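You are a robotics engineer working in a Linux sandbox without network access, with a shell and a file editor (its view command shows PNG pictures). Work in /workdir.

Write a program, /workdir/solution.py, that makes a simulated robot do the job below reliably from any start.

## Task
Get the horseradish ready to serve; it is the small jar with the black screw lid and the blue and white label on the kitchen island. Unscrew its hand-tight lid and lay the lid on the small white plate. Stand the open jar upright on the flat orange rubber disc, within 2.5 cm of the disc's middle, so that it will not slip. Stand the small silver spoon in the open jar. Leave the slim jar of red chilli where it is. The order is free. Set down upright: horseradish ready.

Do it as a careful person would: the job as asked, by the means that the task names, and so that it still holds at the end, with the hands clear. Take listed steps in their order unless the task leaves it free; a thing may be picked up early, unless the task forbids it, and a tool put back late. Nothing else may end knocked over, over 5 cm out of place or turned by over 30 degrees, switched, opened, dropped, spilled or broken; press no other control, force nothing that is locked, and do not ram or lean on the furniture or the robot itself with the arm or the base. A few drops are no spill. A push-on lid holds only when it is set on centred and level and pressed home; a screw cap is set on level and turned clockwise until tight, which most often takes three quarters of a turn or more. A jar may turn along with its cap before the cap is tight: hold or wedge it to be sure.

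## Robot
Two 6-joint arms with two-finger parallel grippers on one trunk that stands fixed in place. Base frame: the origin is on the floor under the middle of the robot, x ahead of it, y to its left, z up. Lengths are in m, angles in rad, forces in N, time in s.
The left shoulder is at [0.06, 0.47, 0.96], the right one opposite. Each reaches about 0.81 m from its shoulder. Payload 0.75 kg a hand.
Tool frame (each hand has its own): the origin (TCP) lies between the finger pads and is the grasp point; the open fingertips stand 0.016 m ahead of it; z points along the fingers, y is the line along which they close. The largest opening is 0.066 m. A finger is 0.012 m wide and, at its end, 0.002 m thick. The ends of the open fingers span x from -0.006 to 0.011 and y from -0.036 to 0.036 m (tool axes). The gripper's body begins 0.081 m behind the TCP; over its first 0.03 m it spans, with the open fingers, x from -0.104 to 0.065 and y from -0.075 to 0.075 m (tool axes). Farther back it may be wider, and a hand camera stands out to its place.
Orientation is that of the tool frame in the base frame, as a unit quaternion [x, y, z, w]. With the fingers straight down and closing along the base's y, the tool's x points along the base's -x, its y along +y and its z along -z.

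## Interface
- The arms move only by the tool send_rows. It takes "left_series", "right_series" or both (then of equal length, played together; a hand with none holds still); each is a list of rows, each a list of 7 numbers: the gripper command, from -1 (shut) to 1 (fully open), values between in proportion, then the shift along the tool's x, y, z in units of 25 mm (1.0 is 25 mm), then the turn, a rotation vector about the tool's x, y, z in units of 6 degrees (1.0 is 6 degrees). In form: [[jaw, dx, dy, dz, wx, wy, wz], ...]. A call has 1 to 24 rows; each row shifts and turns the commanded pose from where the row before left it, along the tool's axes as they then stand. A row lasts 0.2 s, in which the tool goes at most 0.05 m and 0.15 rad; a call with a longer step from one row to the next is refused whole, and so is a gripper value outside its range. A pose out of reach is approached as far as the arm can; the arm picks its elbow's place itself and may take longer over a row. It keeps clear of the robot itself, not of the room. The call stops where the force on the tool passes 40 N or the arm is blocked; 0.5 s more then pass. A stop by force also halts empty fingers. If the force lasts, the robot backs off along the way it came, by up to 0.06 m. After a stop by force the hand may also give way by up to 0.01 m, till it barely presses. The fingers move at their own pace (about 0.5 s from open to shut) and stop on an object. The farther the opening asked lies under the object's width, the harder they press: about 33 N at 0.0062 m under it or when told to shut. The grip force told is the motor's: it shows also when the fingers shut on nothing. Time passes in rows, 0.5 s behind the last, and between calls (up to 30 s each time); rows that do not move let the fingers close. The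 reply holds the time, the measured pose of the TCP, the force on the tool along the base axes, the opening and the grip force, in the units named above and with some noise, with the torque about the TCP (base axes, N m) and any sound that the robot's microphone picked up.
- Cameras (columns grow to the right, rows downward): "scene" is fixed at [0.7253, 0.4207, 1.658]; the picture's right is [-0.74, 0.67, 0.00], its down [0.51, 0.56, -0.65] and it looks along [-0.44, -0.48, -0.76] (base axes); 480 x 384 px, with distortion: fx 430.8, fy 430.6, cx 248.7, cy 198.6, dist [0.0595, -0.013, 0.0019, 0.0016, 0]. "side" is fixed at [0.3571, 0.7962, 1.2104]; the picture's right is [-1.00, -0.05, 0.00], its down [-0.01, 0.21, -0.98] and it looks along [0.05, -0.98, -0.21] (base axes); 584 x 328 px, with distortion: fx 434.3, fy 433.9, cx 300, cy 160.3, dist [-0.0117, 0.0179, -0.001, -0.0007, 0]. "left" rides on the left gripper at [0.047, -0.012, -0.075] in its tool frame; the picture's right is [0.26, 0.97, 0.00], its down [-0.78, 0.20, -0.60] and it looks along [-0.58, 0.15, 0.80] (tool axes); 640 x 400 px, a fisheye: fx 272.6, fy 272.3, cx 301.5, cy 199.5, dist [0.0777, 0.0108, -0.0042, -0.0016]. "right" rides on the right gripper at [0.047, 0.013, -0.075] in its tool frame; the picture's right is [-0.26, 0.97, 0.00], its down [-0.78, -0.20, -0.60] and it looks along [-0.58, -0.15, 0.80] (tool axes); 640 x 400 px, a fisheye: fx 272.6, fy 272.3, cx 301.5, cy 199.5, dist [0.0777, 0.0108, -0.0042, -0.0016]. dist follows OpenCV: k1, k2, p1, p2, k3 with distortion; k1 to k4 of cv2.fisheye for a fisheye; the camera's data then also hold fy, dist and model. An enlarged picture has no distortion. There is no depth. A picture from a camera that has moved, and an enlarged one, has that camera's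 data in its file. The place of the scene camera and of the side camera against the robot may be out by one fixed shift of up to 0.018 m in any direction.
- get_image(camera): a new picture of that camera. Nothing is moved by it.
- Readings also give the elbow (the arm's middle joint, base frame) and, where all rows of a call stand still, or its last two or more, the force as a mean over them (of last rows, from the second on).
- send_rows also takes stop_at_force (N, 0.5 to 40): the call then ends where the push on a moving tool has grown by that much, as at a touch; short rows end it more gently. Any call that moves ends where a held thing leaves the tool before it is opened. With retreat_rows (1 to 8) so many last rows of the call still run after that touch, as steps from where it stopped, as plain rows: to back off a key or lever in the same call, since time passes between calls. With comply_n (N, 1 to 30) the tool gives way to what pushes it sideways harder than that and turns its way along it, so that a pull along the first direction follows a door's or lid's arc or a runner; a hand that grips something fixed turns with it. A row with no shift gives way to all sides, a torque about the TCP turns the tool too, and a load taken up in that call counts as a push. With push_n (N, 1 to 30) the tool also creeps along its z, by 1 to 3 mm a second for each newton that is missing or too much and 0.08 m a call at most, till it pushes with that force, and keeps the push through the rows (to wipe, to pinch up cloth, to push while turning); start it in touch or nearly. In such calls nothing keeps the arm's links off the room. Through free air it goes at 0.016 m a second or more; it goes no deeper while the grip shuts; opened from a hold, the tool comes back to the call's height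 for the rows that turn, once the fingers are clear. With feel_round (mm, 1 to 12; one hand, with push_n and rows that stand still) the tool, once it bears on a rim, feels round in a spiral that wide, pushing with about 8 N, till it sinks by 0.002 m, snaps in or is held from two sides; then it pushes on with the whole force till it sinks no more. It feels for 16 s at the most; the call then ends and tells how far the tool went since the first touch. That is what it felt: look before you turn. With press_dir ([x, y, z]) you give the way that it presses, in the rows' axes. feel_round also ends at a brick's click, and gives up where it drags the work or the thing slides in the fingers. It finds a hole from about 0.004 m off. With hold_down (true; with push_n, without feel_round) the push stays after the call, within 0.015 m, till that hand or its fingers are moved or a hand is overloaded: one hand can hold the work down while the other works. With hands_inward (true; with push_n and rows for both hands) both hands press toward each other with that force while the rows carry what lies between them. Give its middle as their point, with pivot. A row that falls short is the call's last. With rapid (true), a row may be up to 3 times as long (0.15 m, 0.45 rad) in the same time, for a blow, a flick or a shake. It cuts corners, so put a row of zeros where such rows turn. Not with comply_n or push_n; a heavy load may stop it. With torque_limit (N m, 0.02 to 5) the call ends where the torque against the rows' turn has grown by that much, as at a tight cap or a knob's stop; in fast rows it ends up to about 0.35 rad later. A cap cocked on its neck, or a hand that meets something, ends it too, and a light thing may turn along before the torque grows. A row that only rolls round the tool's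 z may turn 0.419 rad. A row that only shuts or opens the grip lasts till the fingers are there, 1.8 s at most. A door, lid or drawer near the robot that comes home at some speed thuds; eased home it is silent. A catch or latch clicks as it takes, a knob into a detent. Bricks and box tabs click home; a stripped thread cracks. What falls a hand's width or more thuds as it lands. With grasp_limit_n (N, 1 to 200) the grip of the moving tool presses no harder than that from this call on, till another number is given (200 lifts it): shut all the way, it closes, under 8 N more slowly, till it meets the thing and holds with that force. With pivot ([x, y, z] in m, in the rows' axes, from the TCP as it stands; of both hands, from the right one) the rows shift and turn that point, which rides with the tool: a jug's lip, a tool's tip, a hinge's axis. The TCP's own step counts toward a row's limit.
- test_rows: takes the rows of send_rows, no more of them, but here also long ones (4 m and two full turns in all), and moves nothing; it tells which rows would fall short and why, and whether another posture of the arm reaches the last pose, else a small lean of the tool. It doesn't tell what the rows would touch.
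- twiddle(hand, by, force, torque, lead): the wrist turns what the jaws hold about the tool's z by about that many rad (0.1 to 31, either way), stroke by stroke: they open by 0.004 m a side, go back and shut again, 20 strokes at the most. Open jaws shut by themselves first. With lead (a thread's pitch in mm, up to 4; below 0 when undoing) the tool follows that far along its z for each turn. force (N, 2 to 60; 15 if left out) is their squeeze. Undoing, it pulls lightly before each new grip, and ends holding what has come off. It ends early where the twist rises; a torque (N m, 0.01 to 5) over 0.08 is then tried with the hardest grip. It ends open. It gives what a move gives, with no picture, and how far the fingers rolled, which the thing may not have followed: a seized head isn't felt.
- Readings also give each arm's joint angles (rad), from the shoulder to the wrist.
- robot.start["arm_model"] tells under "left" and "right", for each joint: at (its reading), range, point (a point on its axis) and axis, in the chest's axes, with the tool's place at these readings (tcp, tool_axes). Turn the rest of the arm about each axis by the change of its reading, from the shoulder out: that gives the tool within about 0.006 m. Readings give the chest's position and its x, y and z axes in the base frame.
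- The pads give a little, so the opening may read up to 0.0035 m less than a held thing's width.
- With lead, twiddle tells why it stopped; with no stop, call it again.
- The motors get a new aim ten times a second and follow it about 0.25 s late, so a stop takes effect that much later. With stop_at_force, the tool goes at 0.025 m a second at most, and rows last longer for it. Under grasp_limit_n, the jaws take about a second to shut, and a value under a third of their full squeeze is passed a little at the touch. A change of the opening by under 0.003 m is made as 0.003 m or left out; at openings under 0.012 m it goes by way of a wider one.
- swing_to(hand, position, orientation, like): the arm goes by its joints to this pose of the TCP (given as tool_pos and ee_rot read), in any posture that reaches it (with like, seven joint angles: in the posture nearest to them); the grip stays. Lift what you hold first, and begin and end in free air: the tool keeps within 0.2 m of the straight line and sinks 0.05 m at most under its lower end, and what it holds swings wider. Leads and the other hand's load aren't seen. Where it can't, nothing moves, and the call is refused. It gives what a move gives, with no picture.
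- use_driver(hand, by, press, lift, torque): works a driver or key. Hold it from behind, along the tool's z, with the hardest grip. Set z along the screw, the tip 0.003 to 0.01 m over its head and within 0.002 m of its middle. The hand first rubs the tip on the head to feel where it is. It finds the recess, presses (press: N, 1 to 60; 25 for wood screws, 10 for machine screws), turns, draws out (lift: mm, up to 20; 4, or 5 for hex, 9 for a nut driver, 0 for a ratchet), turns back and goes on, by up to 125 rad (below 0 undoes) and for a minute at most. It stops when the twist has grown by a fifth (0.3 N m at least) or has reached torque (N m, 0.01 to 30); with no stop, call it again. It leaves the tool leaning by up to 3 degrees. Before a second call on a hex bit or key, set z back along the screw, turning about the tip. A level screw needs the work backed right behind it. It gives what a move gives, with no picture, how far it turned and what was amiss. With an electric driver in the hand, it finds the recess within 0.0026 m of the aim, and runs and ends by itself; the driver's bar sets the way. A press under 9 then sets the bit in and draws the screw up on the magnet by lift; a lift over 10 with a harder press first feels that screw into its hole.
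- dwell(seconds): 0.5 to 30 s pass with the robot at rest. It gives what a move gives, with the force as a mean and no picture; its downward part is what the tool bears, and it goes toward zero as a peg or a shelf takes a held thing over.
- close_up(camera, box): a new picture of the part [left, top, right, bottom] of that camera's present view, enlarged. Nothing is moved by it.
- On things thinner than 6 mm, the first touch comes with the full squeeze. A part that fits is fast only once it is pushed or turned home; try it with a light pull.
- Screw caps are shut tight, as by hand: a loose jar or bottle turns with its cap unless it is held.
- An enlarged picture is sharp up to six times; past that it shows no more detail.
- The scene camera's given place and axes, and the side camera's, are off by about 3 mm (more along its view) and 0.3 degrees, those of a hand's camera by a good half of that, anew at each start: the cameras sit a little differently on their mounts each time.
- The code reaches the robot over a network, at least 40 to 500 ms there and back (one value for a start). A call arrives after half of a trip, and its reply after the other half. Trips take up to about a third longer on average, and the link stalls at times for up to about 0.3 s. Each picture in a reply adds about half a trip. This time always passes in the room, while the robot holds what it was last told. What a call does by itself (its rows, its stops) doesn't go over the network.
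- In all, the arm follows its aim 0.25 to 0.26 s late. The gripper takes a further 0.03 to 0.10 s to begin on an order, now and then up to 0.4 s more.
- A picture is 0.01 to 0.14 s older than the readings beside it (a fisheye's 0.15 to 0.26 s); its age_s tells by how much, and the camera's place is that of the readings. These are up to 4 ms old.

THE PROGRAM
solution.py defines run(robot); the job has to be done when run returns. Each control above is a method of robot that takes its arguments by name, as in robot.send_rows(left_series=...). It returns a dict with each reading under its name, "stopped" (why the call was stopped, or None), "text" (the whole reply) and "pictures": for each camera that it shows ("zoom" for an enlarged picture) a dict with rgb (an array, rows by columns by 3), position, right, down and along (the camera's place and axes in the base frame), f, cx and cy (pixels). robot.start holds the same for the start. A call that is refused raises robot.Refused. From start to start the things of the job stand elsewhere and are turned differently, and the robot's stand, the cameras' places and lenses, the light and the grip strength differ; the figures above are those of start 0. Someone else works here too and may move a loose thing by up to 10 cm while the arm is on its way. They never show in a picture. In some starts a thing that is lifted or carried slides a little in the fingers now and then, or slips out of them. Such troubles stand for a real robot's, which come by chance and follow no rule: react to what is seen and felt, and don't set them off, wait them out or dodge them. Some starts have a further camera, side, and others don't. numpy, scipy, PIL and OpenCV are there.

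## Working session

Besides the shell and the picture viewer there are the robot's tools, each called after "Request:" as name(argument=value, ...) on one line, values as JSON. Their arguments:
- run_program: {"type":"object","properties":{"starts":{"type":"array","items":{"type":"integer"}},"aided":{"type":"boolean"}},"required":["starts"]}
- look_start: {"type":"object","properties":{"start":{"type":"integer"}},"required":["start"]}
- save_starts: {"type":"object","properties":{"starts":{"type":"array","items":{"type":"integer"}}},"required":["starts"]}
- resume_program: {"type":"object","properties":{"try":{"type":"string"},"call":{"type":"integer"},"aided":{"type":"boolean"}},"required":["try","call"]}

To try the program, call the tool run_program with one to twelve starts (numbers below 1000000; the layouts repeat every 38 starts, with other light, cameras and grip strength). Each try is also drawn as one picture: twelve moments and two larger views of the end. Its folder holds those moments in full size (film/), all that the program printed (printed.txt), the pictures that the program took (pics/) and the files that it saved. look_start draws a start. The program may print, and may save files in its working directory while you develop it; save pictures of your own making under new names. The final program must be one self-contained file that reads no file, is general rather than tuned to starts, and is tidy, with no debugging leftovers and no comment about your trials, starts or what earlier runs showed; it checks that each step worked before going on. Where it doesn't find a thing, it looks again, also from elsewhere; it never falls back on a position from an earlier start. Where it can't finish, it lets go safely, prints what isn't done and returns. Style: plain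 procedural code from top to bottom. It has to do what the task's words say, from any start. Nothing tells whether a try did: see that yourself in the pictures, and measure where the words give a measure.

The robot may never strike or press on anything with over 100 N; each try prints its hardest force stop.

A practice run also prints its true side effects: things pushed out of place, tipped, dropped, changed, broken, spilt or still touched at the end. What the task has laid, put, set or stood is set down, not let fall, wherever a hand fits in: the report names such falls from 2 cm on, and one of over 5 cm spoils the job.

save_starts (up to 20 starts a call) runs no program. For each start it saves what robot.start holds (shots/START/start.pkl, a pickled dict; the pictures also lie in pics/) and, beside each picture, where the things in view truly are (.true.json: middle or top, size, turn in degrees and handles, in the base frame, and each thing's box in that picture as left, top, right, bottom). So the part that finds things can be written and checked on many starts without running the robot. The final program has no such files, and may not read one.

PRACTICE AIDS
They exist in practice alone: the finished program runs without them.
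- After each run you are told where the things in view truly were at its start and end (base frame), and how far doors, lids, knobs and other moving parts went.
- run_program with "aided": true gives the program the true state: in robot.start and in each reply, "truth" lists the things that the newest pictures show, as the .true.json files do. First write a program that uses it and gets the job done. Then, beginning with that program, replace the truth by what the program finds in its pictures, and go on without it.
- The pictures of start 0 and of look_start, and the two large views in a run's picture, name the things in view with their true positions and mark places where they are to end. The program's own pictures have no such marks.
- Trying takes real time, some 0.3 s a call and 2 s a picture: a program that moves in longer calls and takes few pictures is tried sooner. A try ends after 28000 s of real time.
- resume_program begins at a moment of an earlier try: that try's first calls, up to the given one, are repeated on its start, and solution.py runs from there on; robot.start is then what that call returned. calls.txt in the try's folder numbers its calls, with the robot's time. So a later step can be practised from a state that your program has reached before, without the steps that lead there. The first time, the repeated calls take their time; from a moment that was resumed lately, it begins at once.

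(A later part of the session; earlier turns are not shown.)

View /workdir/dev/o1.png

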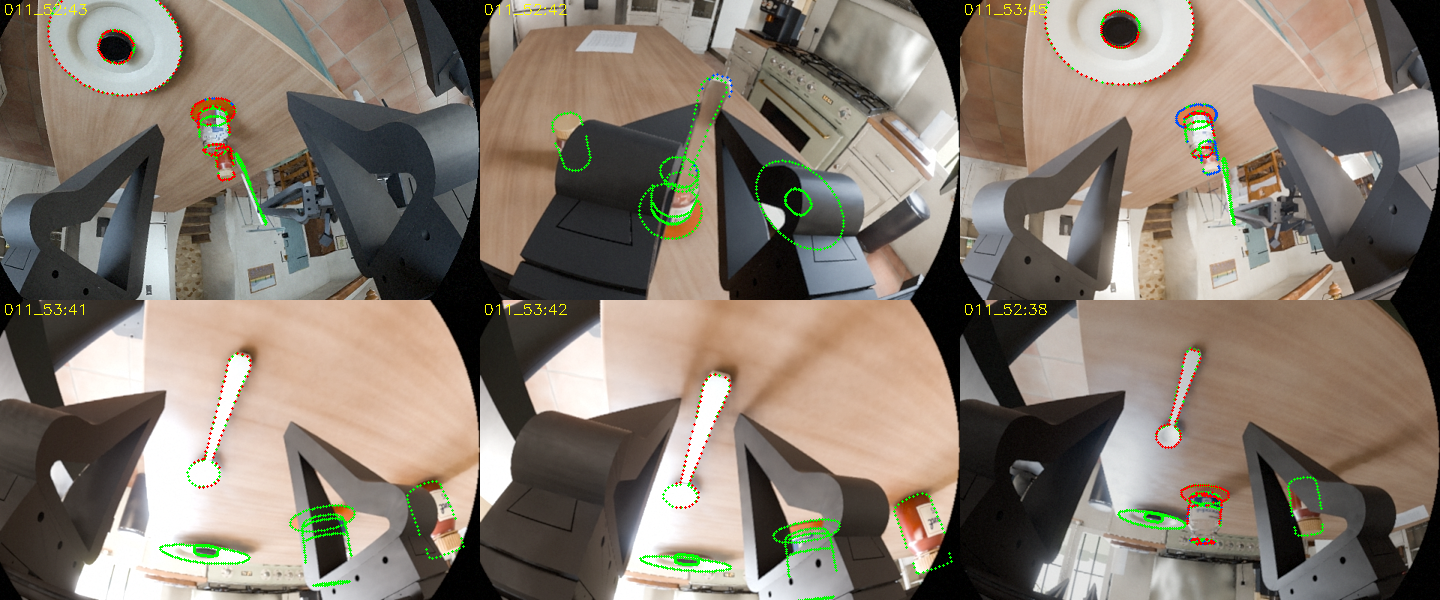

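```bash
cd /workdir && wc -l src/*.py && cat src/a_head.py src/b_vision.py
```

```text
  130 src/a_head.py
  281 src/b_vision.py
  198 src/c_filter.py
  176 src/d_motion.py
  514 src/e_task.py
 1299 total
"""Get the horseradish ready: lid on the plate, open jar on the disc, spoon in the jar.

The left hand holds the jar from the side while the right hand unscrews the lid and
lays it on the plate. The left hand then stands the jar on the disc and the spoon in it.

Things are found by fitting their outlines to the pictures. One filter keeps the poses
of the things together with the error of each hand's readings, so that every picture
also tells where the hand truly is. Poses are 4 x 4 matrices; lengths are in m.
"""
import cv2
import numpy as np
from scipy.ndimage import gaussian_filter1d, map_coordinates
from scipy.spatial.transform import Rotation

DEG = np.pi / 180
UP = np.array([0.0, 0.0, 1.0])
HANDS = ("left", "right")
GOAL = {"lid": "plate", "jar": "disc", "spoon": "jar"}
TABLE = 0.9                                  # height of the worktop
WORK_AREA = ((0.35, 0.88), (-0.58, 0.58))    # x and y range in which things are sought
FULL_OPENING = 0.066
SURE, LIKELY = 0.66, 0.48                    # share of an outline that has to lie on edges
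# The openings that tell that a hand has the thing between its fingers.
GRIP_WIDTH = {"jar": (0.052, 0.063), "lid": (0.045, 0.054), "spoon": (0.003, 0.016)}
# Poses of the left hand to look from, as x, y, z, heading and pitch (degrees); the right's are mirrored.
VIEWPOINTS = ((0.40, 0.23, 1.12, -50, 62), (0.36, 0.30, 1.16, -5, 75), (0.46, 0.12, 1.14, -10, 70),
              (0.36, 0.12, 1.14, -70, 75))

# Round things as rings of (radius, height over the thing's foot).
LID = ((0.0255, 0.0), (0.0249, 0.010), (0.0246, 0.012), (0.0226, 0.013))
LID_SEAT = 0.076
JAR_BODY = ((0.0270, 0.0005), (0.0295, 0.003), (0.030, 0.006), (0.030, 0.057))
JAR_MOUTH = ((0.0225, 0.085),)
BLUE_BAND = (0.0075, 0.0275)
DISC = ((0.046, 0.0), (0.046, 0.003))
PLATE = ((0.095, 0.0215),)
TOP = {"plate": 0.005, "disc": 0.003}        # height at which these bear a thing
CHILLI = ((0.0215, 0.001), (0.0235, 0.005), (0.0235, 0.052), (0.0205, 0.084))
# Half of the spoon's outline as (along, across, height), the bowl toward +x.
SPOON = [(0.0455 + 0.022 * np.cos(a), 0.014 * np.sin(a), 0.0055) for a in np.linspace(0, 2.92, 14)]
SPOON += [(-0.042, 0.0048, 0.003), (-0.0625, 0.0058, 0.003), (-0.0675, 0.0035, 0.003)]
# How things stand out in a plan view: the cue, the blob's radius and height, the blur of its edge,
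# the cue's least value inside it and its full contrast to the surroundings.
BLOBS = {"plate": ("white", 0.095, 0.021, 0.014, 1.0, 0.5), "disc": ("orange", 0.046, 0.003, 0.012, 0.8, 0.5),
         "lid": ("dark", 0.025, 0.007, 0.011, -1.6, 0.6), "chilli": ("orange", 0.028, 0.025, 0.018, 0.9, 0.6),
         "open jar": ("silver", 0.036, 0.035, 0.02, 0.2, 0.7), "spoon": ("silver", 0.0, 0.004, 0.0, 0.3, 0.4)}
# Two convex pieces that cover a fully open finger (mm, tool axes).
FINGER = (((-5, 32, 16), (10, 32, 16), (10, 37, 16), (19, 35, -20), (19, 56, -20), (-30, 37, -40), (-30, 61, -40)),
          ((19, 36, -20), (19, 58, -20), (29, 37, -33), (29, 62, -33), (26, 38, -60), (26, 62, -60),
           (-30, 37, -40), (-30, 61, -40), (-22, 38, -78), (20, 62, -78), (20, 38, -78)))
# Points on the rest of the gripper, with its camera mounts and wrist (mm, tool axes, one side).
GRIPPER = ((29, 38, -35), (29, 61, -35), (-29, 61, -42), (21, 75, -80), (-21, 75, -80), (21, 75, -104), (21, 40, -80),
           (57, 25, -77), (66, 25, -88), (66, 0, -88), (-60, 23, -90), (-102, 23, -99), (-102, 0, -99),
           (-113, 23, -123), (34, 28, -150), (-34, 28, -150), (34, 28, -200), (-34, 28, -200))
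FINGERTIPS = ((-4, 36, 14), (8, 36, 14), (2, 0, 14), (16, 46, -10))

# Radius and height of the space that each thing takes up.
BULK = {"plate": (0.095, 0.022), "disc": (0.046, 0.003), "jar": (0.030, 0.089), "lid": (0.026, 0.013),
        "spoon": (0.068, 0.006), "chilli": (0.024, 0.085)}
# What the filter estimates: the errors of each tool's pose and joint readings, of the scene camera's
# place and of the outline being fitted, and the poses of the things. Each takes six numbers.
BODIES = HANDS + ("left joints", "right joints", "scene", "outline") + tuple(BULK)
SLOT = {name: slice(6 * i, 6 * i + 6) for i, name in enumerate(BODIES)}


# ---------------------------------------------------------------- geometry

def turn(vector):
    return Rotation.from_rotvec(vector).as_matrix()


def turn_between(a, b):
    """The rotation vector, in the base axes, that takes pose a's axes to pose b's."""
    return Rotation.from_matrix(b[:3, :3] @ a[:3, :3].T).as_rotvec()


def difference(a, b):
    """The shift and the turn that take pose a to pose b."""
    return np.r_[b[:3, 3] - a[:3, 3], turn_between(a, b)]


def frame(position, axes=np.eye(3)):
    pose = np.eye(4)
    pose[:3, :3], pose[:3, 3] = axes, position
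    return pose


def nudged(pose, change):
    """The pose shifted by change[:3] and turned about its own origin by change[3:]."""
    return frame(pose[:3, 3] + change[:3], turn(change[3:]) @ pose[:3, :3])


def shifted(pose, shift):
    return frame(pose[:3, 3] + shift, pose[:3, :3])


def placed(pose, points):
    return np.asarray(points) @ pose[:3, :3].T + pose[:3, 3]


def level(heading):
    return np.array([np.cos(heading), np.sin(heading), 0.0])


def heading_of(vector):
    return np.arctan2(vector[1], vector[0])


def pointing(heading, pitch, roll=0.0):
    """Tool axes with the fingers along a heading, pitched down, closing on a level line."""
    z = level(heading) * np.cos(pitch) - UP * np.sin(pitch)
    y = level(heading + np.pi / 2)
    return np.column_stack([np.cross(y, z), y, z]) @ turn(UP * roll)


def leaning(axis, towards=UP):
    """The least turn that takes a unit axis onto another."""
    normal = np.cross(axis, towards)
    return turn(normal / np.sinc(np.arccos(np.clip(axis @ towards, -0.999, 1)) / np.pi))


def both_sides(points):
    return np.vstack([points, np.array(points) * [1, -1, 1]]) / 1000


def ring(radius, height, count=120):
    angles = np.arange(count) * 2 * np.pi / count
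    return np.stack([radius * np.cos(angles), radius * np.sin(angles), np.full(count, height)], 1)


# ---------------------------------------------------------------- pictures

def pixels(view, points):
    """Where points, given in the camera's frame, lie in its picture."""
    x, y, z = np.moveaxis(points, -1, 0)
    k = view.get("dist")
    if view.get("model") == "fisheye":
        off_axis = np.hypot(x, y) + 1e-12
        angle = np.arctan2(off_axis, z)
        a2 = np.minimum(angle, 1.5) ** 2
        scale = angle * (1 + a2 * (k[0] + a2 * (k[1] + a2 * (k[2] + a2 * k[3])))) / off_axis
        a, b = x * scale, y * scale
    else:
        a, b = x / np.maximum(z, 1e-3), y / np.maximum(z, 1e-3)
        if k is not None:
            r2 = np.minimum(a * a + b * b, 2.0)
            scale = 1 + r2 * (k[0] + r2 * (k[1] + r2 * k[4]))
            a, b = (a * scale + 2 * k[2] * a * b + k[3] * (r2 + 2 * a * a),
                    b * scale + 2 * k[3] * a * b + k[2] * (r2 + 2 * b * b))
    return np.stack([view["cx"] + view["f"] * a, view["cy"] + view.get("fy", view["f"]) * b], -1)


def sample(image, spots, order=1):
    """The image's values at pixel spots; 0 outside it for order 0."""
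    mode = "nearest" if order else "constant"
    return map_coordinates(image, [spots[..., 1], spots[..., 0]], order=order, mode=mode)


def make_view(s, camera, picture):
    """A picture with its camera's pose, its usable pixels and the cues that mark each thing."""
    view = dict(picture, camera=camera)
    pose = frame(picture["position"], np.column_stack([picture[k] for k in ("right", "down", "along")]))
    view["mount"] = np.linalg.inv(reading(s, camera) if camera in HANDS else frame(picture["position"])) @ pose
    height, width = picture["rgb"].shape[:2]
    hidden = np.zeros((height, width), np.uint8)
    if camera in HANDS:
        columns, rows = np.meshgrid(np.arange(width), np.arange(height))
        hidden[np.hypot(columns - view["cx"], rows - view["cy"]) > 1.2 * view["f"]] = 1
        tool = np.linalg.inv(view["mount"])
        inward = np.array([0, (FULL_OPENING - opening(s, camera)) / 2, 0])
        for side in (1, -1):
            for piece in FINGER:
                corners = (np.array(piece) / 1000 - inward) * [1, side, 1]
                wire = np.vstack([np.linspace(a, b, 6) for a in corners for b in corners])
                spots = np.clip(pixels(view, placed(tool, wire)), -3000, 3000).astype(np.int32)
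                cv2.fillConvexPoly(hidden, cv2.convexHull(spots), 1)
        hidden = cv2.dilate(hidden, np.ones((9, 9), np.uint8))
    view["usable"] = hidden == 0
    rgb = cv2.GaussianBlur(picture["rgb"].astype(np.float32), (0, 0), 0.7)
    red, green, blue = cv2.split(rgb)
    view["cue"] = {
        "dark": -np.sqrt(np.minimum(rgb.mean(2), 150) + 10) / 6,
        "blue": np.maximum(blue - red, -15) / 70,
        "orange": 4 * (red - green) / (red + green + 20),
        "white": blue / 100,
        "silver": (blue - 0.65 * red) / 55,
        "glass": np.sqrt(rgb + 10) / 6,
    }
    return view


def contour(view, pose, points, count, hull):
    """Evenly spread points of a closed outline and their outward normals in the picture."""
    spots = pixels(view, placed(pose, points))
    if hull:
        points = points[cv2.convexHull(spots.astype(np.float32), returnPoints=False)[:, 0]]
    points = np.vstack([points, points[:1]])
    spots = pixels(view, placed(pose, points))
    run_length = np.r_[0, np.cumsum(np.linalg.norm(np.diff(spots, axis=0), axis=1))]
    marks = np.linspace(0, run_length[-1], count, endpoint=False)

    def at(offset):
        return np.stack([np.interp((marks + offset) % run_length[-1], run_length, c) for c in points.T], 1)

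    along = pixels(view, placed(pose, at(1.5))) - pixels(view, placed(pose, at(-1.5)))
    normals = along[:, ::-1] * [1, -1] / (np.linalg.norm(along, axis=1)[:, None] + 1e-9)
    return at(0), normals * np.sign(cv2.contourArea(spots.astype(np.float32), True))


def outline(view, shape, pose):
    """A shape's outline as seen at a pose in the camera's frame: parts of (cue, points, normals)."""
    eye = np.linalg.inv(pose)[:3, 3]

    def part(cue, points, count, hull=False, keep=lambda height: height < 1):
        points, normals = contour(view, pose, points, count, hull)
        return cue, points[keep(points[:, 2])], normals[keep(points[:, 2])]

    def round_part(cue, rings, count, **options):
        return part(cue, np.vstack([ring(*size) for size in rings]), count, len(rings) > 1, **options)

    if shape == "plate":
        return [round_part("white", PLATE, 80)]
    if shape == "disc":
        return [round_part("orange", DISC, 50)]
    if shape == "chilli":
        return [round_part("glass", CHILLI, 50, keep=lambda height: np.abs(height - 0.062) > 0.008)]
    if shape == "lid":
        return [round_part("dark", LID, 60, keep=lambda height: (height > 0.002) | (eye[2] > 0.004))]
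    if shape == "spoon":
        points = np.vstack([SPOON, np.array(SPOON)[:0:-1] * [1, -1, 1]])
        return [part("silver", points, 80, keep=lambda height: height > 0.0054),
                part("silver", points, 60, keep=lambda height: height < 0.0054)]
    near_side = 0.03 * np.array([level(heading_of(eye) + angle) for angle in np.linspace(-1, 1, 30)])
    band = np.vstack([near_side + UP * BLUE_BAND[0], near_side[::-1] + UP * BLUE_BAND[1]])
    if shape == "jar":
        cue, points, normals = outline(view, "lid", pose @ frame(UP * LID_SEAT))[0]
        top = cue, points + UP * LID_SEAT, normals
    else:
        top = round_part("glass", JAR_MOUTH, 40)
    return [round_part("glass", JAR_BODY, 70, keep=lambda height: height < 0.055),
            part("blue", band, 50, keep=lambda height: np.abs(height - np.mean(BLUE_BAND)) > 0.0098), top]


def edges(view, cue, spots, normals, reach):
    """The strongest edge near each spot along its normal; which were found; which could be seen."""
    steps = np.arange(-reach - 2, reach + 2.01, 0.5)
    lines = spots[:, None] + normals[:, None] * steps[None, :, None]
    sideways = normals[:, None, ::-1] * [1, -1]
    slopes = [gaussian_filter1d(sum(sample(layer, lines + k * sideways) for k in (-1, 0, 1)) / 3, 1.5, 1, order=1)
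              for layer in cv2.split(view["cue"][cue])]
    strength = 2 * (np.sqrt(np.mean(np.square(slopes), 0)) if cue == "glass" else -slopes[0])
    usable = sample(view["usable"], lines, 0)
    best = (strength * usable * np.exp(-0.5 * (steps / reach) ** 2))[:, 4:-4].argmax(1) + 4
    index = np.arange(len(spots))
    before, peak, after = (strength[index, best + k] for k in (-1, 0, 1))
    offset = steps[best] + 0.25 * np.clip((after - before) / np.maximum(2 * peak - before - after, 1e-6), -1, 1)
    found = usable[index, best - 3] & usable[index, best + 3] & (peak >= np.maximum(before, after))
    return spots + normals * offset[:, None], peak * found, sample(view["usable"], spots, 0)


def solve(misses, information, start, softness):
    """Robust least squares under a Gaussian prior about zero; gives the change and its information."""
    change = start.copy()
    for _ in range(5):
        miss = misses(change)
        slope = np.stack([(misses(change + 1e-5 * unit) - miss) / 1e-5 for unit in np.eye(len(change))], 1)
        weighted = slope.T / (1 + (miss / softness) ** 2)
        gained = weighted @ slope
        change -= np.linalg.solve(gained + information, weighted @ miss + information @ change)
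    return change, gained


def rough_poses(view, shape, guess, cov):
    """The few poses, within the guess's uncertainty, at which the outline lies best on edges."""
    parts = outline(view, shape, guess)
    points = np.vstack([part[1] for part in parts])

    def middle(change):
        return pixels(view, placed(nudged(guess, change), points)).mean(0)

    centre = middle(np.zeros(6))
    slope = np.stack([middle(1e-4 * unit) - centre for unit in np.eye(6)], 1) / 1e-4
    slack = np.clip(3 * np.sqrt(np.diag(slope @ cov @ slope.T)), 4, 70)
    step = int(np.ceil(slack.max() / 16))
    offsets = np.stack(np.meshgrid(*(np.arange(-n, n + 1) * step for n in slack.astype(int) // step)), -1).reshape(-1, 2)
    blur = max(1.0, 0.8 * step)
    gradients = [[(cv2.Sobel(layer, -1, 1, 0) * view["usable"], cv2.Sobel(layer, -1, 0, 1) * view["usable"])
                  for layer in cv2.split(cv2.GaussianBlur(view["cue"][cue], (0, 0), blur))] for cue, _, _ in parts]
    draws = np.random.default_rng(0).standard_normal((60, 6)) * np.linspace(0, 1.6, 60)[:, None]
    ranked = []
    for draw in draws:
        change = np.linalg.cholesky(cov) @ draw
        for _ in range(2):
            change[:3] -= np.linalg.pinv(slope[:, :3]) @ (middle(change) - centre)
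        score = -0.1 * ((offsets / slack) ** 2).sum(1) - 0.002 * draw @ draw
        for (cue, own, normals), layers in zip(parts, gradients):
            spots = np.round(pixels(view, placed(nudged(guess, change), own))).astype(int) + offsets[:, None]
            columns, rows = np.moveaxis(np.clip(spots, 0, np.array(view["usable"].shape[::-1]) - 1), -1, 0)
            slopes = [across[rows, columns] * normals[:, 0] + down[rows, columns] * normals[:, 1] for across, down in layers]
            strength = np.mean(np.abs(slopes), 0) if cue == "glass" else -slopes[0]
            score += np.tanh(1.2 * blur * strength).sum(1) / len(points)
        change[:3] += np.linalg.pinv(slope[:, :3]) @ offsets[score.argmax()]
        ranked.append((score.max(), change))
    return [nudged(guess, change) for _, change in sorted(ranked, key=lambda item: -item[0])[:3]], 3 + step


def refine(view, shape, guess, information, widest):
    """Draw an outline onto the nearest edges; the quality of each part is its share that lies on clear ones."""
    change = np.zeros(6)
    tolerance = 0.7 + 0.0005 * view["f"] / np.linalg.norm(guess[:3, 3])
    for reach in (max(widest, 4 * tolerance), 3 * tolerance, 2 * tolerance, 2 * tolerance):
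        pose = nudged(guess, change)
        parts = []
        for index, (cue, points, normals) in enumerate(outline(view, shape, pose)):
            spots, strength, seen = edges(view, cue, pixels(view, placed(pose, points)), normals, int(reach) + 1)
            found = strength > 0.03
            parts.append((points[found], spots[found], normals[found], strength[found], np.full(found.sum(), index), seen))
        points, spots, normals, strength, owner, seen = (np.concatenate(column) for column in zip(*parts))
        if len(points) < 12:
            return None

        def misses(trial):
            return np.sum((pixels(view, placed(nudged(guess, trial), points)) - spots) * normals, 1) / tolerance

        change, _ = solve(misses, information, change, reach / tolerance / 3)
    support = (np.abs(misses(change)) < 1) * np.minimum(strength / 0.08, 1)
    shares = np.bincount(owner, support, len(parts)) / [max(part[-1].sum(), 10) for part in parts]
    good = shares[owner] > 0.25
    return {"points": points[good], "spots": spots[good], "normals": normals[good] / tolerance, "shares": shares, "pose": nudged(guess, change),
            "quality": shares.sum() / min(len(parts), 2) * (seen.mean() > 0.4)}


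def in_sight(view, shape, pose):
    """Whether enough of a shape would show at a pose in the camera's frame, and not edge on."""
    eye = np.linalg.inv(pose)[:3, 3]
    steepness = (abs(eye[2]) if shape == "spoon" else eye[2]) / np.linalg.norm(eye)
    if pose[2, 3] < 0.01 or (shape in ("plate", "lid", "spoon") and steepness < 0.3):
        return False
    points = np.vstack([part[1] for part in outline(view, shape, pose)])
    return sample(view["usable"], pixels(view, placed(pose, points)), 0).mean() > 0.4


def trace(view, shape, guess, cov, needed):
    """Fit a shape to the picture near a guessed pose in the camera's frame; None if it is not there."""
    poses, widest = rough_poses(view, shape, guess, cov)
    fits = [refine(view, shape, pose, np.linalg.inv(cov), widest) for pose in poses]
    fit = max(fits, key=lambda fit: fit["quality"] if fit else 0)
    return fit if believable(shape, fit, needed) else None


def believable(shape, fit, needed):
    return fit is not None and fit["quality"] > needed


def handle_contrast(view, jar):
    """How clearly a thin bar sticks out of the mouth of a jar, whose pose is in the camera's frame."""
    best = 0.0
    for heading in np.arange(72) * 5 * DEG:
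        for lean in np.array([8, 14, 20, 26]) * DEG:
            rises = np.linspace(0.006, 0.036, 12)[:, None]
            line = level(heading) * (0.018 + np.tan(lean) * rises) + UP * (JAR_MOUTH[0][1] + rises)
            spots = pixels(view, placed(jar, line))
            along = spots[-1] - spots[0]
            if np.linalg.norm(along) < 12 or not sample(view["usable"], spots, 0).all():
                continue
            aside = along[::-1] * [1, -1] / np.linalg.norm(along) * 0.008 * view["f"] / np.linalg.norm(jar[:3, 3])
            left, middle, right = (sample(view["cue"]["silver"], spots + k * aside) for k in (-1, 0, 1))
            best = max(best, np.percentile(middle - np.maximum(left, right), 25))
    return best


def candidates(view, shape, camera_pose, foot, near):
    """Likely poses of a shape with its foot at a given height, from a plan view; near a place, if one is given."""
    cue, radius, height, gap, least, full = BLOBS[shape]
    if shape == "spoon":
        middle = np.array([(x, 0, 0) for x in np.linspace(-0.055, 0.015, 6)])
        bowl = np.array([level(a) for a in np.linspace(-2.2, 2.2, 8)])
        inner = np.vstack([middle, middle, bowl * [0.013, 0.007, 0] + [0.0455, 0, 0]])
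        outer = np.vstack([middle + [0, 0.012, 0], middle - [0, 0.012, 0], bowl * [0.032, 0.021, 0] + [0.0455, 0, 0]])
        headings = np.arange(60) * 6 * DEG
    else:
        inner = np.vstack([ring(radius - gap, 0, 16), ring(0.3 * radius, 0, 16)])
        outer = np.vstack([ring(radius + gap, 0, 16)] * 2)
        headings = [0.0]
    cell, border = 0.0025, 48
    xs, ys = (np.arange(low - border * cell, high + border * cell, cell) for low, high in WORK_AREA)
    plan = np.stack(np.broadcast_arrays(xs[:, None], ys[None], foot + height), -1)
    spots = pixels(view, placed(np.linalg.inv(camera_pose), plan))
    values = np.where(sample(view["usable"], spots, 0), sample(view["cue"][cue], spots), np.float32(np.nan))

    def moved_plan(point):
        i, j = np.round(point[:2] / cell).astype(int) + border
        return values[i:i + len(xs) - 2 * border, j:j + len(ys) - 2 * border]

    scores = []
    for heading in headings:
        axes = turn(UP * heading)
        inside, outside = (np.array([moved_plan(axes @ point) for point in points]) for points in (inner, outer))
        contrast = np.clip((inside - outside) / full, -1, np.where(inside > least, 1, 0))
        scores.append(np.nansum(contrast, 0) / np.maximum(np.isfinite(contrast).sum(0), 0.75 * len(inner)))
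    which, score = np.argmax(scores, 0), cv2.GaussianBlur(np.max(scores, 0).astype(np.float32), (0, 0), 0.7)
    if near is not None:
        score *= np.linalg.norm(plan[border:-border, border:-border, :2] - near[:2], axis=2) < 0.13
    found = []
    while len(found) < 3 and score.max() > 0.4:
        i, j = np.unravel_index(score.argmax(), score.shape)
        found.append(frame([xs[i + border], ys[j + border], foot], turn(UP * headings[which[i, j]])))
        cv2.circle(score, (int(j), int(i)), int(max(radius, 0.035) / cell), 0, -1)
    return found
```

```bash
cd /workdir && cat src/c_filter.py src/d_motion.py
```

```text
# ---------------------------------------------------------------- what is where

def reading(s, hand):
    """The tool's pose as the motors tell it."""
    return frame(s["reply"][hand + "_tool_pos"], Rotation.from_quat(s["reply"][hand + "_ee_rot"]).as_matrix())


def opening(s, hand):
    return s["reply"][hand + "_opening"]


def note(s, reply):
    """Keep the robot's newest readings."""
    s["reply"] = reply
    s["joints"] = {hand: inverse(s["arm"][hand], reading(s, hand), np.delete(reply[hand + "_joint angles"], 2))
                   for hand in HANDS}


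def true_joints(s, hand, poses=None):
    return s["joints"][hand] + (poses or s["pose"])[hand + " joints"]


def where(s, name, poses=None):
    """The true pose of a hand or a thing in the base frame."""
    poses = poses or s["pose"]
    if name in HANDS:
        return forward(s["arm"][name], true_joints(s, name, poses)) @ poses[name]
    holder = s["holder"].get(name)
    return where(s, holder, poses) @ poses[name] if holder else poses[name]


def known(s, name):
    return name in s["pose"] and (not s["holder"][name] or known(s, s["holder"][name]))


def carrier(s, name):
    """The hand that holds a thing, if any."""
    holder = s["holder"].get(name)
    return holder if holder is None or holder in HANDS else carrier(s, holder)


def capped(s):
    return s["holder"].get("lid") == "jar"


def spot(s, name):
    return where(s, name)[:3, 3]


def camera_pose(s, view, poses=None):
    camera = view["camera"]
    if camera in HANDS:
        return where(s, camera, poses) @ view["mount"]
    return shifted((poses or s["pose"])[camera] @ view["mount"], view["position"])


def changed(s, change):
    """All estimates with a change of the filter's numbers applied."""
    poses = dict(s["pose"])
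    for name, pose in s["pose"].items():
        if change[SLOT[name]].any():
            poses[name] = pose + change[SLOT[name]] if pose.ndim == 1 else nudged(pose, change[SLOT[name]])
    return poses


def slope_of(s, pose_from):
    """How a pose that follows from the estimates goes with each of the filter's numbers."""
    pose = pose_from(s["pose"])
    return np.stack([difference(pose, pose_from(changed(s, 1e-4 * unit))) for unit in np.eye(len(s["cov"]))], 1) / 1e-4


def doubt(s, name, spread):
    """Widen the uncertainty of a pose by so much along and about each axis."""
    s["cov"][SLOT[name], SLOT[name]] += np.diag(np.square(spread))


def assume(s, name, pose, spread, holder=None):
    """Start afresh with a pose, in the base frame or in that of what holds the thing."""
    s["pose"][name], s["holder"][name] = pose, holder
    s["cov"][SLOT[name], :] = s["cov"][:, SLOT[name]] = 0
    doubt(s, name, spread)


def forget(s, name):
    del s["pose"][name], s["holder"][name]


def derive(s, name, pose_from, spread, holder):
    """Give a thing a pose that follows from the estimates, and with it their errors."""
    slope = np.eye(len(s["cov"]))
    slope[SLOT[name]] = slope_of(s, pose_from)
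    s["pose"][name], s["holder"][name], s["cov"] = pose_from(s["pose"]), holder, slope @ s["cov"] @ slope.T
    doubt(s, name, spread)


def loosely(shift, degrees):
    return np.repeat([shift, degrees * DEG], 3)


def resting(name, spread):
    """The uncertainty of a thing that lies level somewhere within spread."""
    return [spread, spread, 0.003 if name == "lid" else 0.0004, 0.003, 0.003, 8 * spread if name == "spoon" else 0.001]


def take(s, hand, name):
    """Note that a hand has shut on a thing."""
    derive(s, name, lambda poses: np.linalg.inv(where(s, hand, poses)) @ where(s, name, poses), loosely(0.002, 2), hand)


def leave(s, name, floor):
    """Note that a thing now stands free at a given height."""
    def standing(poses):
        pose = where(s, name, poses)
        return frame([pose[0, 3], pose[1, 3], floor], turn(UP * heading_of(pose[:3, 0])))

    derive(s, name, standing, resting(name, 0.003), None)


def shape_of(s, name):
    return "open jar" if name == "jar" and not capped(s) else name


def seen_at(s, view, name, poses):
    """The pose of a thing's outline in the camera's frame."""
    return np.linalg.inv(camera_pose(s, view, poses)) @ where(s, name, poses) @ poses["outline"]


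def learn(s, view, name, fit):
    """Correct all estimates by the edges that a thing's outline was fitted to."""
    def misses(trial):
        spots = pixels(view, placed(seen_at(s, view, name, changed(s, trial)), fit["points"]))
        return np.sum((spots - fit["spots"]) * fit["normals"], 1) / 1.5

    information = np.linalg.inv(s["cov"])
    change, _ = solve(misses, information, np.zeros(len(information)), 20.0)
    change, gained = solve(misses, information, change, 0.6)
    s["pose"], s["cov"] = changed(s, change), np.linalg.inv(information + gained)
    assume(s, "outline", np.eye(4), loosely(0.0006, 0.4))


def follow(s, view, name, needed):
    """Fit a thing near where it is expected; tells whether it was there."""
    if name == "spoon" and s["holder"][name] == "jar":
        return handle_contrast(view, seen_at(s, view, "jar", s["pose"])) > 0.25
    shape, guess = shape_of(s, name), seen_at(s, view, name, s["pose"])
    if not in_sight(view, shape, guess):
        return False
    slope = slope_of(s, lambda poses: seen_at(s, view, name, poses))
    fit = trace(view, shape, guess, slope @ s["cov"] @ slope.T, needed)
    if fit is not None:
        learn(s, view, name, fit)
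    return fit is not None


def seek(s, view, name):
    """Search for a thing, within a hand's breadth of where it was or else everywhere, and start afresh with it."""
    if name == "lid" and not known(s, name) and known(s, "jar"):
        assume(s, name, frame(UP * LID_SEAT), loosely(0.002, 2), "jar")
        if follow(s, view, name, SURE):
            return True
        forget(s, name)
    mark, rise = ("lid", LID_SEAT) if name == "jar" and capped(s) else (name, 0.0)
    shape, camera = shape_of(s, mark), camera_pose(s, view)
    slope = slope_of(s, lambda poses: camera_pose(s, view, poses))
    wobble = np.sqrt(np.diag(slope @ s["cov"] @ slope.T)[3:].max()) + DEG
    blur = 0.012 if shape in ("chilli", "open jar") else 0.005
    for pose in candidates(view, shape, camera, TABLE + rise, spot(s, name) if known(s, name) else None):
        if name == "chilli" and known(s, "disc") and np.linalg.norm(spot(s, "disc") - pose[:3, 3]) < 0.075:
            continue
        guess = np.linalg.inv(camera) @ pose
        cov = np.eye(6) * wobble ** 2
        cov[:3, :3] = camera[:3, :3].T @ np.diag([blur, blur, 0.003 + 0.1 * wobble]) ** 2 @ camera[:3, :3]
        top = JAR_MOUTH[0][1] if shape == "open jar" else 0.0
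        steep = camera[2, 3] - pose[2, 3] - top > 0.3 * np.linalg.norm(guess[:3, 3])
        needed = LIKELY if shape == "chilli" else SURE if known(s, name) else (SURE + LIKELY) / 2
        fit = trace(view, shape, guess, cov, needed) if steep and in_sight(view, shape, guess) else None
        if fit is not None:
            assume(s, name, shifted(pose, -UP * rise), resting(name, 0.05))
            learn(s, view, mark, fit)
            return True
    return False


def look(s, camera, *wanted):
    """Take a picture and update all that it shows, searching for the wanted things; gives those that it shows."""
    view = make_view(s, camera, s["robot"].get_image(camera=camera)["pictures"][camera])
    for hand in HANDS:
        travelled = min(np.abs(s["joints"][hand] - s["posture"][hand]).max(), 1.0)
        doubt(s, hand, loosely(0.0002 + 0.002 * travelled, 0.05 + 0.5 * travelled))
    s["posture"] = s["joints"]
    shown = set()
    for needed in (SURE, LIKELY):
        shown |= {name for name in BULK if name not in shown and known(s, name) and follow(s, view, name, needed)}
    if capped(s) and "lid" in shown:
        shown.add("jar")
    return shown | {name for name in wanted if name not in shown and not carrier(s, name) and seek(s, view, name)}


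# ---------------------------------------------------------------- the arms

def arm_of(start, hand):
    """Link lengths and joint ranges from the robot's own model."""
    model = start["arm_model"][hand]
    shoulder, elbow, wrist = (np.array(model["point"][k]) for k in (1, 3, 5))
    upper, lower = np.linalg.norm(elbow - shoulder), np.linalg.norm(wrist - elbow)
    return {
        "side": 1 if hand == "left" else -1, "shoulder": shoulder + start["chest position"],
        "upper": upper, "lower": lower, "hand": np.linalg.norm(model["tcp"] - wrist),
        "crank": model["at"][3] - np.arccos((elbow - shoulder) @ (wrist - elbow) / (upper * lower)),
        "range": np.delete(model["range"], 2, 0),
        # How far a joint's aim must lead it against friction, going down and going up.
        "lead": np.array([[-1, 5], [-30, 8], [-10, 5], [-3, 3], [-6, 0], [-3, 3]]) / 1000,
    }


def leads(arm, pose):
    """The joints' leads at a pose: the farther out the hand is, the more the shoulder has to bear."""
    outreach = np.linalg.norm((placed(pose, -0.09 * UP) - arm["shoulder"])[:2]) - 0.48
    return arm["lead"] - outreach * np.outer(np.arange(6) == 1, [0.115, 0.035])


def forward(arm, joints):
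    heading, rise, bend = -arm["side"] * joints[0], np.pi / 2 - arm["crank"] - joints[1], joints[2] - arm["crank"]
    forearm = pointing(heading, bend - rise)
    axes = forearm @ Rotation.from_euler("ZYZ", joints[3:] * [-arm["side"], 1, -arm["side"]]).as_matrix()
    return frame(arm["shoulder"] + arm["upper"] * pointing(heading, -rise)[:, 2] + arm["lower"] * forearm[:, 2]
                 + arm["hand"] * axes[:, 2], axes)


def inverse(arm, pose, near=None):
    """Joint angles for a pose, nearest to given ones; an arm that falls short comes out straight."""
    wrist = pose[:3, 3] - arm["hand"] * pose[:3, 2] - arm["shoulder"]
    upper, lower = arm["upper"], arm["lower"]
    bend = np.arccos(np.clip((wrist @ wrist - upper ** 2 - lower ** 2) / (2 * upper * lower), -1, 1))
    rise = np.arctan2(wrist[2], np.hypot(*wrist[:2])) + np.arctan2(lower * np.sin(bend), upper + lower * np.cos(bend))
    rest = pointing(heading_of(wrist), bend - rise).T @ pose[:3, :3]
    angles = np.array([-arm["side"] * np.arctan2(rest[1, 2], rest[0, 2]), np.arccos(np.clip(rest[2, 2], -1, 1)),
                       -arm["side"] * np.arctan2(rest[2, 1], -rest[2, 0])])
    if near is not None:
        options = [near[3:] + (option - near[3:] + np.pi) % (2 * np.pi) - np.pi
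                   for option in (angles, angles * [1, -1, 1] + [np.pi, 0, np.pi])]
        angles = min(options, key=lambda option: np.abs(option - near[3:]).sum())
    return np.r_[-arm["side"] * heading_of(wrist), np.pi / 2 - arm["crank"] - rise, bend + arm["crank"], angles]


def room(arm, joints):
    """How far (rad) the joints are from their ends and from a stretched elbow."""
    bend = joints[2] - arm["crank"]
    return min((joints - arm["range"][:, 0]).min(), (arm["range"][:, 1] - joints).min(), 0.6 * (bend - 0.2))


def ease(s, hand, poses):
    """The least room that the joints have at any of these true poses, a straight wrist counting as none."""
    arm, unbiased = s["arm"][hand], np.linalg.inv(s["pose"][hand])
    postures = [inverse(arm, pose @ unbiased) for pose in poses]
    return min(min(room(arm, joints), joints[4] - 0.1) for joints in postures)


def send(s, hand, aims):
    """Play commanded poses as rows; tells whether they all ran."""
    rows = []
    for aim in aims:
        last = s["aim"][hand]
        change = np.r_[aim[:3, 3] - last[:3, 3], turn_between(last, aim)]
        count = int(max(np.linalg.norm(change[:3]) / 0.045, np.linalg.norm(change[3:]) / 0.14)) + 1
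        for k in range(count):
            axes = nudged(last, change * k / count)[:3, :3]
            rows.append([s["jaw"][hand], *(axes.T @ change[:3] / count / 0.025), *(axes.T @ change[3:] / count / (6 * DEG))])
        s["aim"][hand] = aim
    for first in range(0, len(rows), 24):
        note(s, s["robot"].send_rows(**{hand + "_series": np.array(rows[first:first + 24]).tolist()}))
        if s["reply"]["stopped"] or "as far as the arm can" in s["reply"]["text"]:
            arm = s["arm"][hand]
            s["aim"][hand] = forward(arm, s["joints"][hand] + leads(arm, reading(s, hand)).mean(1))
            return False
    return True


def move(s, hand, *goals, step=0.015, touching=False):
    """Go straight through true poses; tells whether the move ran to its end.

    Each joint's aim leads it by its friction and ends midway between the two leads, so that
    the arm does not creep on. A move that touches nothing also learns these leads.
    """
    arm, joints = s["arm"][hand], true_joints(s, hand)
    pose = forward(arm, joints)
    origin, anchor, way, aims = joints, joints, np.full(6, -1), []
    for goal in goals:
        goal = goal @ np.linalg.inv(s["pose"][hand])
        change = difference(pose, goal)
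        count = int(max(np.linalg.norm(change[:3]) / step, np.linalg.norm(change[3:]) / (6 * step))) + 1
        for k in range(1, count + 1):
            waypoint = nudged(pose, change * k / count)
            ahead, both = inverse(arm, waypoint, joints), leads(arm, waypoint)
            moving = np.abs(ahead - anchor) > 0.0008
            way, anchor = np.where(moving, ahead > anchor, way), np.where(moving, ahead, anchor)
            lead = np.where(way < 0, both.mean(1), both[np.arange(6), way])
            if not aims:
                aims.append(joints + lead)
            aims.append(ahead + lead)
            joints = ahead
        pose = goal
    aims += [aims[-1], aims[-1], joints + both.mean(1)]
    floor = arm["range"][:, 0] + [0, 0, arm["crank"] + 0.05, 0, 0, 0] + 0.01
    aims = np.clip(np.array(aims) - s["pose"][hand + " joints"], floor, arm["range"][:, 1] - 0.01)
    if not send(s, hand, [forward(arm, aim) for aim in aims]):
        return False
    if not touching and room(arm, joints) > 0.05:
        short = np.clip(joints - true_joints(s, hand), -0.012, 0.012) * (way >= 0)
        far = np.abs(joints - origin)[:, None] > 0.1
        arm["lead"] += short[:, None] * np.where(way[:, None] == [0, 1], 0.7, 0.4 * far)
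    return True


def settle(s, hand, goal, within=0.001, step=0.015):
    """Move to a true pose in free air and correct what friction leaves."""
    for attempt in range(6):
        now = where(s, hand)
        if np.linalg.norm(turn_between(now, goal)) < 0.8 * DEG:
            if np.linalg.norm(now[:3, 3] - goal[:3, 3]) < within:
                break
            if attempt:
                goal = frame(goal[:3, 3], now[:3, :3])
        if not move(s, hand, goal, step=step):
            return False
    return True


def load_points(s, hand):
    """Points on what a hand carries, in its own frame."""
    points = [np.zeros((0, 3))]
    for name, (radius, _) in BULK.items():
        if s["holder"].get(name) == hand:
            own = np.linspace([-radius, 0, 0], [radius, 0, 0], 7) if name == "spoon" else ring(radius, 0, 12)
            points.append(placed(s["pose"][name], own))
    return np.vstack(points)


def height_over(s, hand, points, margin, *ignored):
    """How high the lowest of some points is over the table and the things that come within margin sideways."""
    heights = points[:, 2] - TABLE
    for name, (radius, height) in BULK.items():
        if known(s, name) and carrier(s, name) != hand and name not in ignored:
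            offsets = points - spot(s, name)
            near = np.hypot(offsets[:, 0], offsets[:, 1]) < radius + margin
            heights = np.where(near, np.minimum(heights, offsets[:, 2] - height), heights)
    return heights.min()


def merit(s, hand, poses, *touched):
    """How well a hand can take up these poses: 1 with ease, below 0 not at all."""
    points = np.vstack([placed(pose, both_sides(GRIPPER)) for pose in poses])
    return min(ease(s, hand, poses) / 0.25, (height_over(s, hand, points, 0.012, *touched) - 0.002) / 0.008, 1.0)


def travel(s, hand, goal, margin=0.035, step=0.03):
    """Go by the joints to a true pose, keeping the gripper and its load a margin over all else on the way."""
    arm, bias = s["arm"][hand], s["pose"][hand]
    first, last = true_joints(s, hand), inverse(arm, goal @ np.linalg.inv(bias))
    stride = max(np.abs(last - first).max() / 6, np.linalg.norm(goal[:3, 3] - spot(s, hand)))
    poses = [forward(arm, joints) @ bias for joints in np.linspace(first, last, int(stride / (0.7 * step)) + 2)]
    points = np.vstack([both_sides(GRIPPER), both_sides(FINGERTIPS), load_points(s, hand)])
    rises = np.array([margin - height_over(s, hand, placed(pose, points), margin + 0.01) for pose in poses])
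    places = np.array([pose[:2, 3] for pose in poses])
    rises = (rises - np.linalg.norm(places - places[:, None], axis=2)).max(1).clip(0)
    return move(s, hand, *[shifted(pose, UP * rise) for pose, rise in zip(poses, rises)], goal, step=step)


def set_jaws(s, hand, width):
    s["jaw"][hand] = float(np.clip(2 * width / FULL_OPENING - 1, -1, 1))
    send(s, hand, [s["aim"][hand]])
    return opening(s, hand)
```

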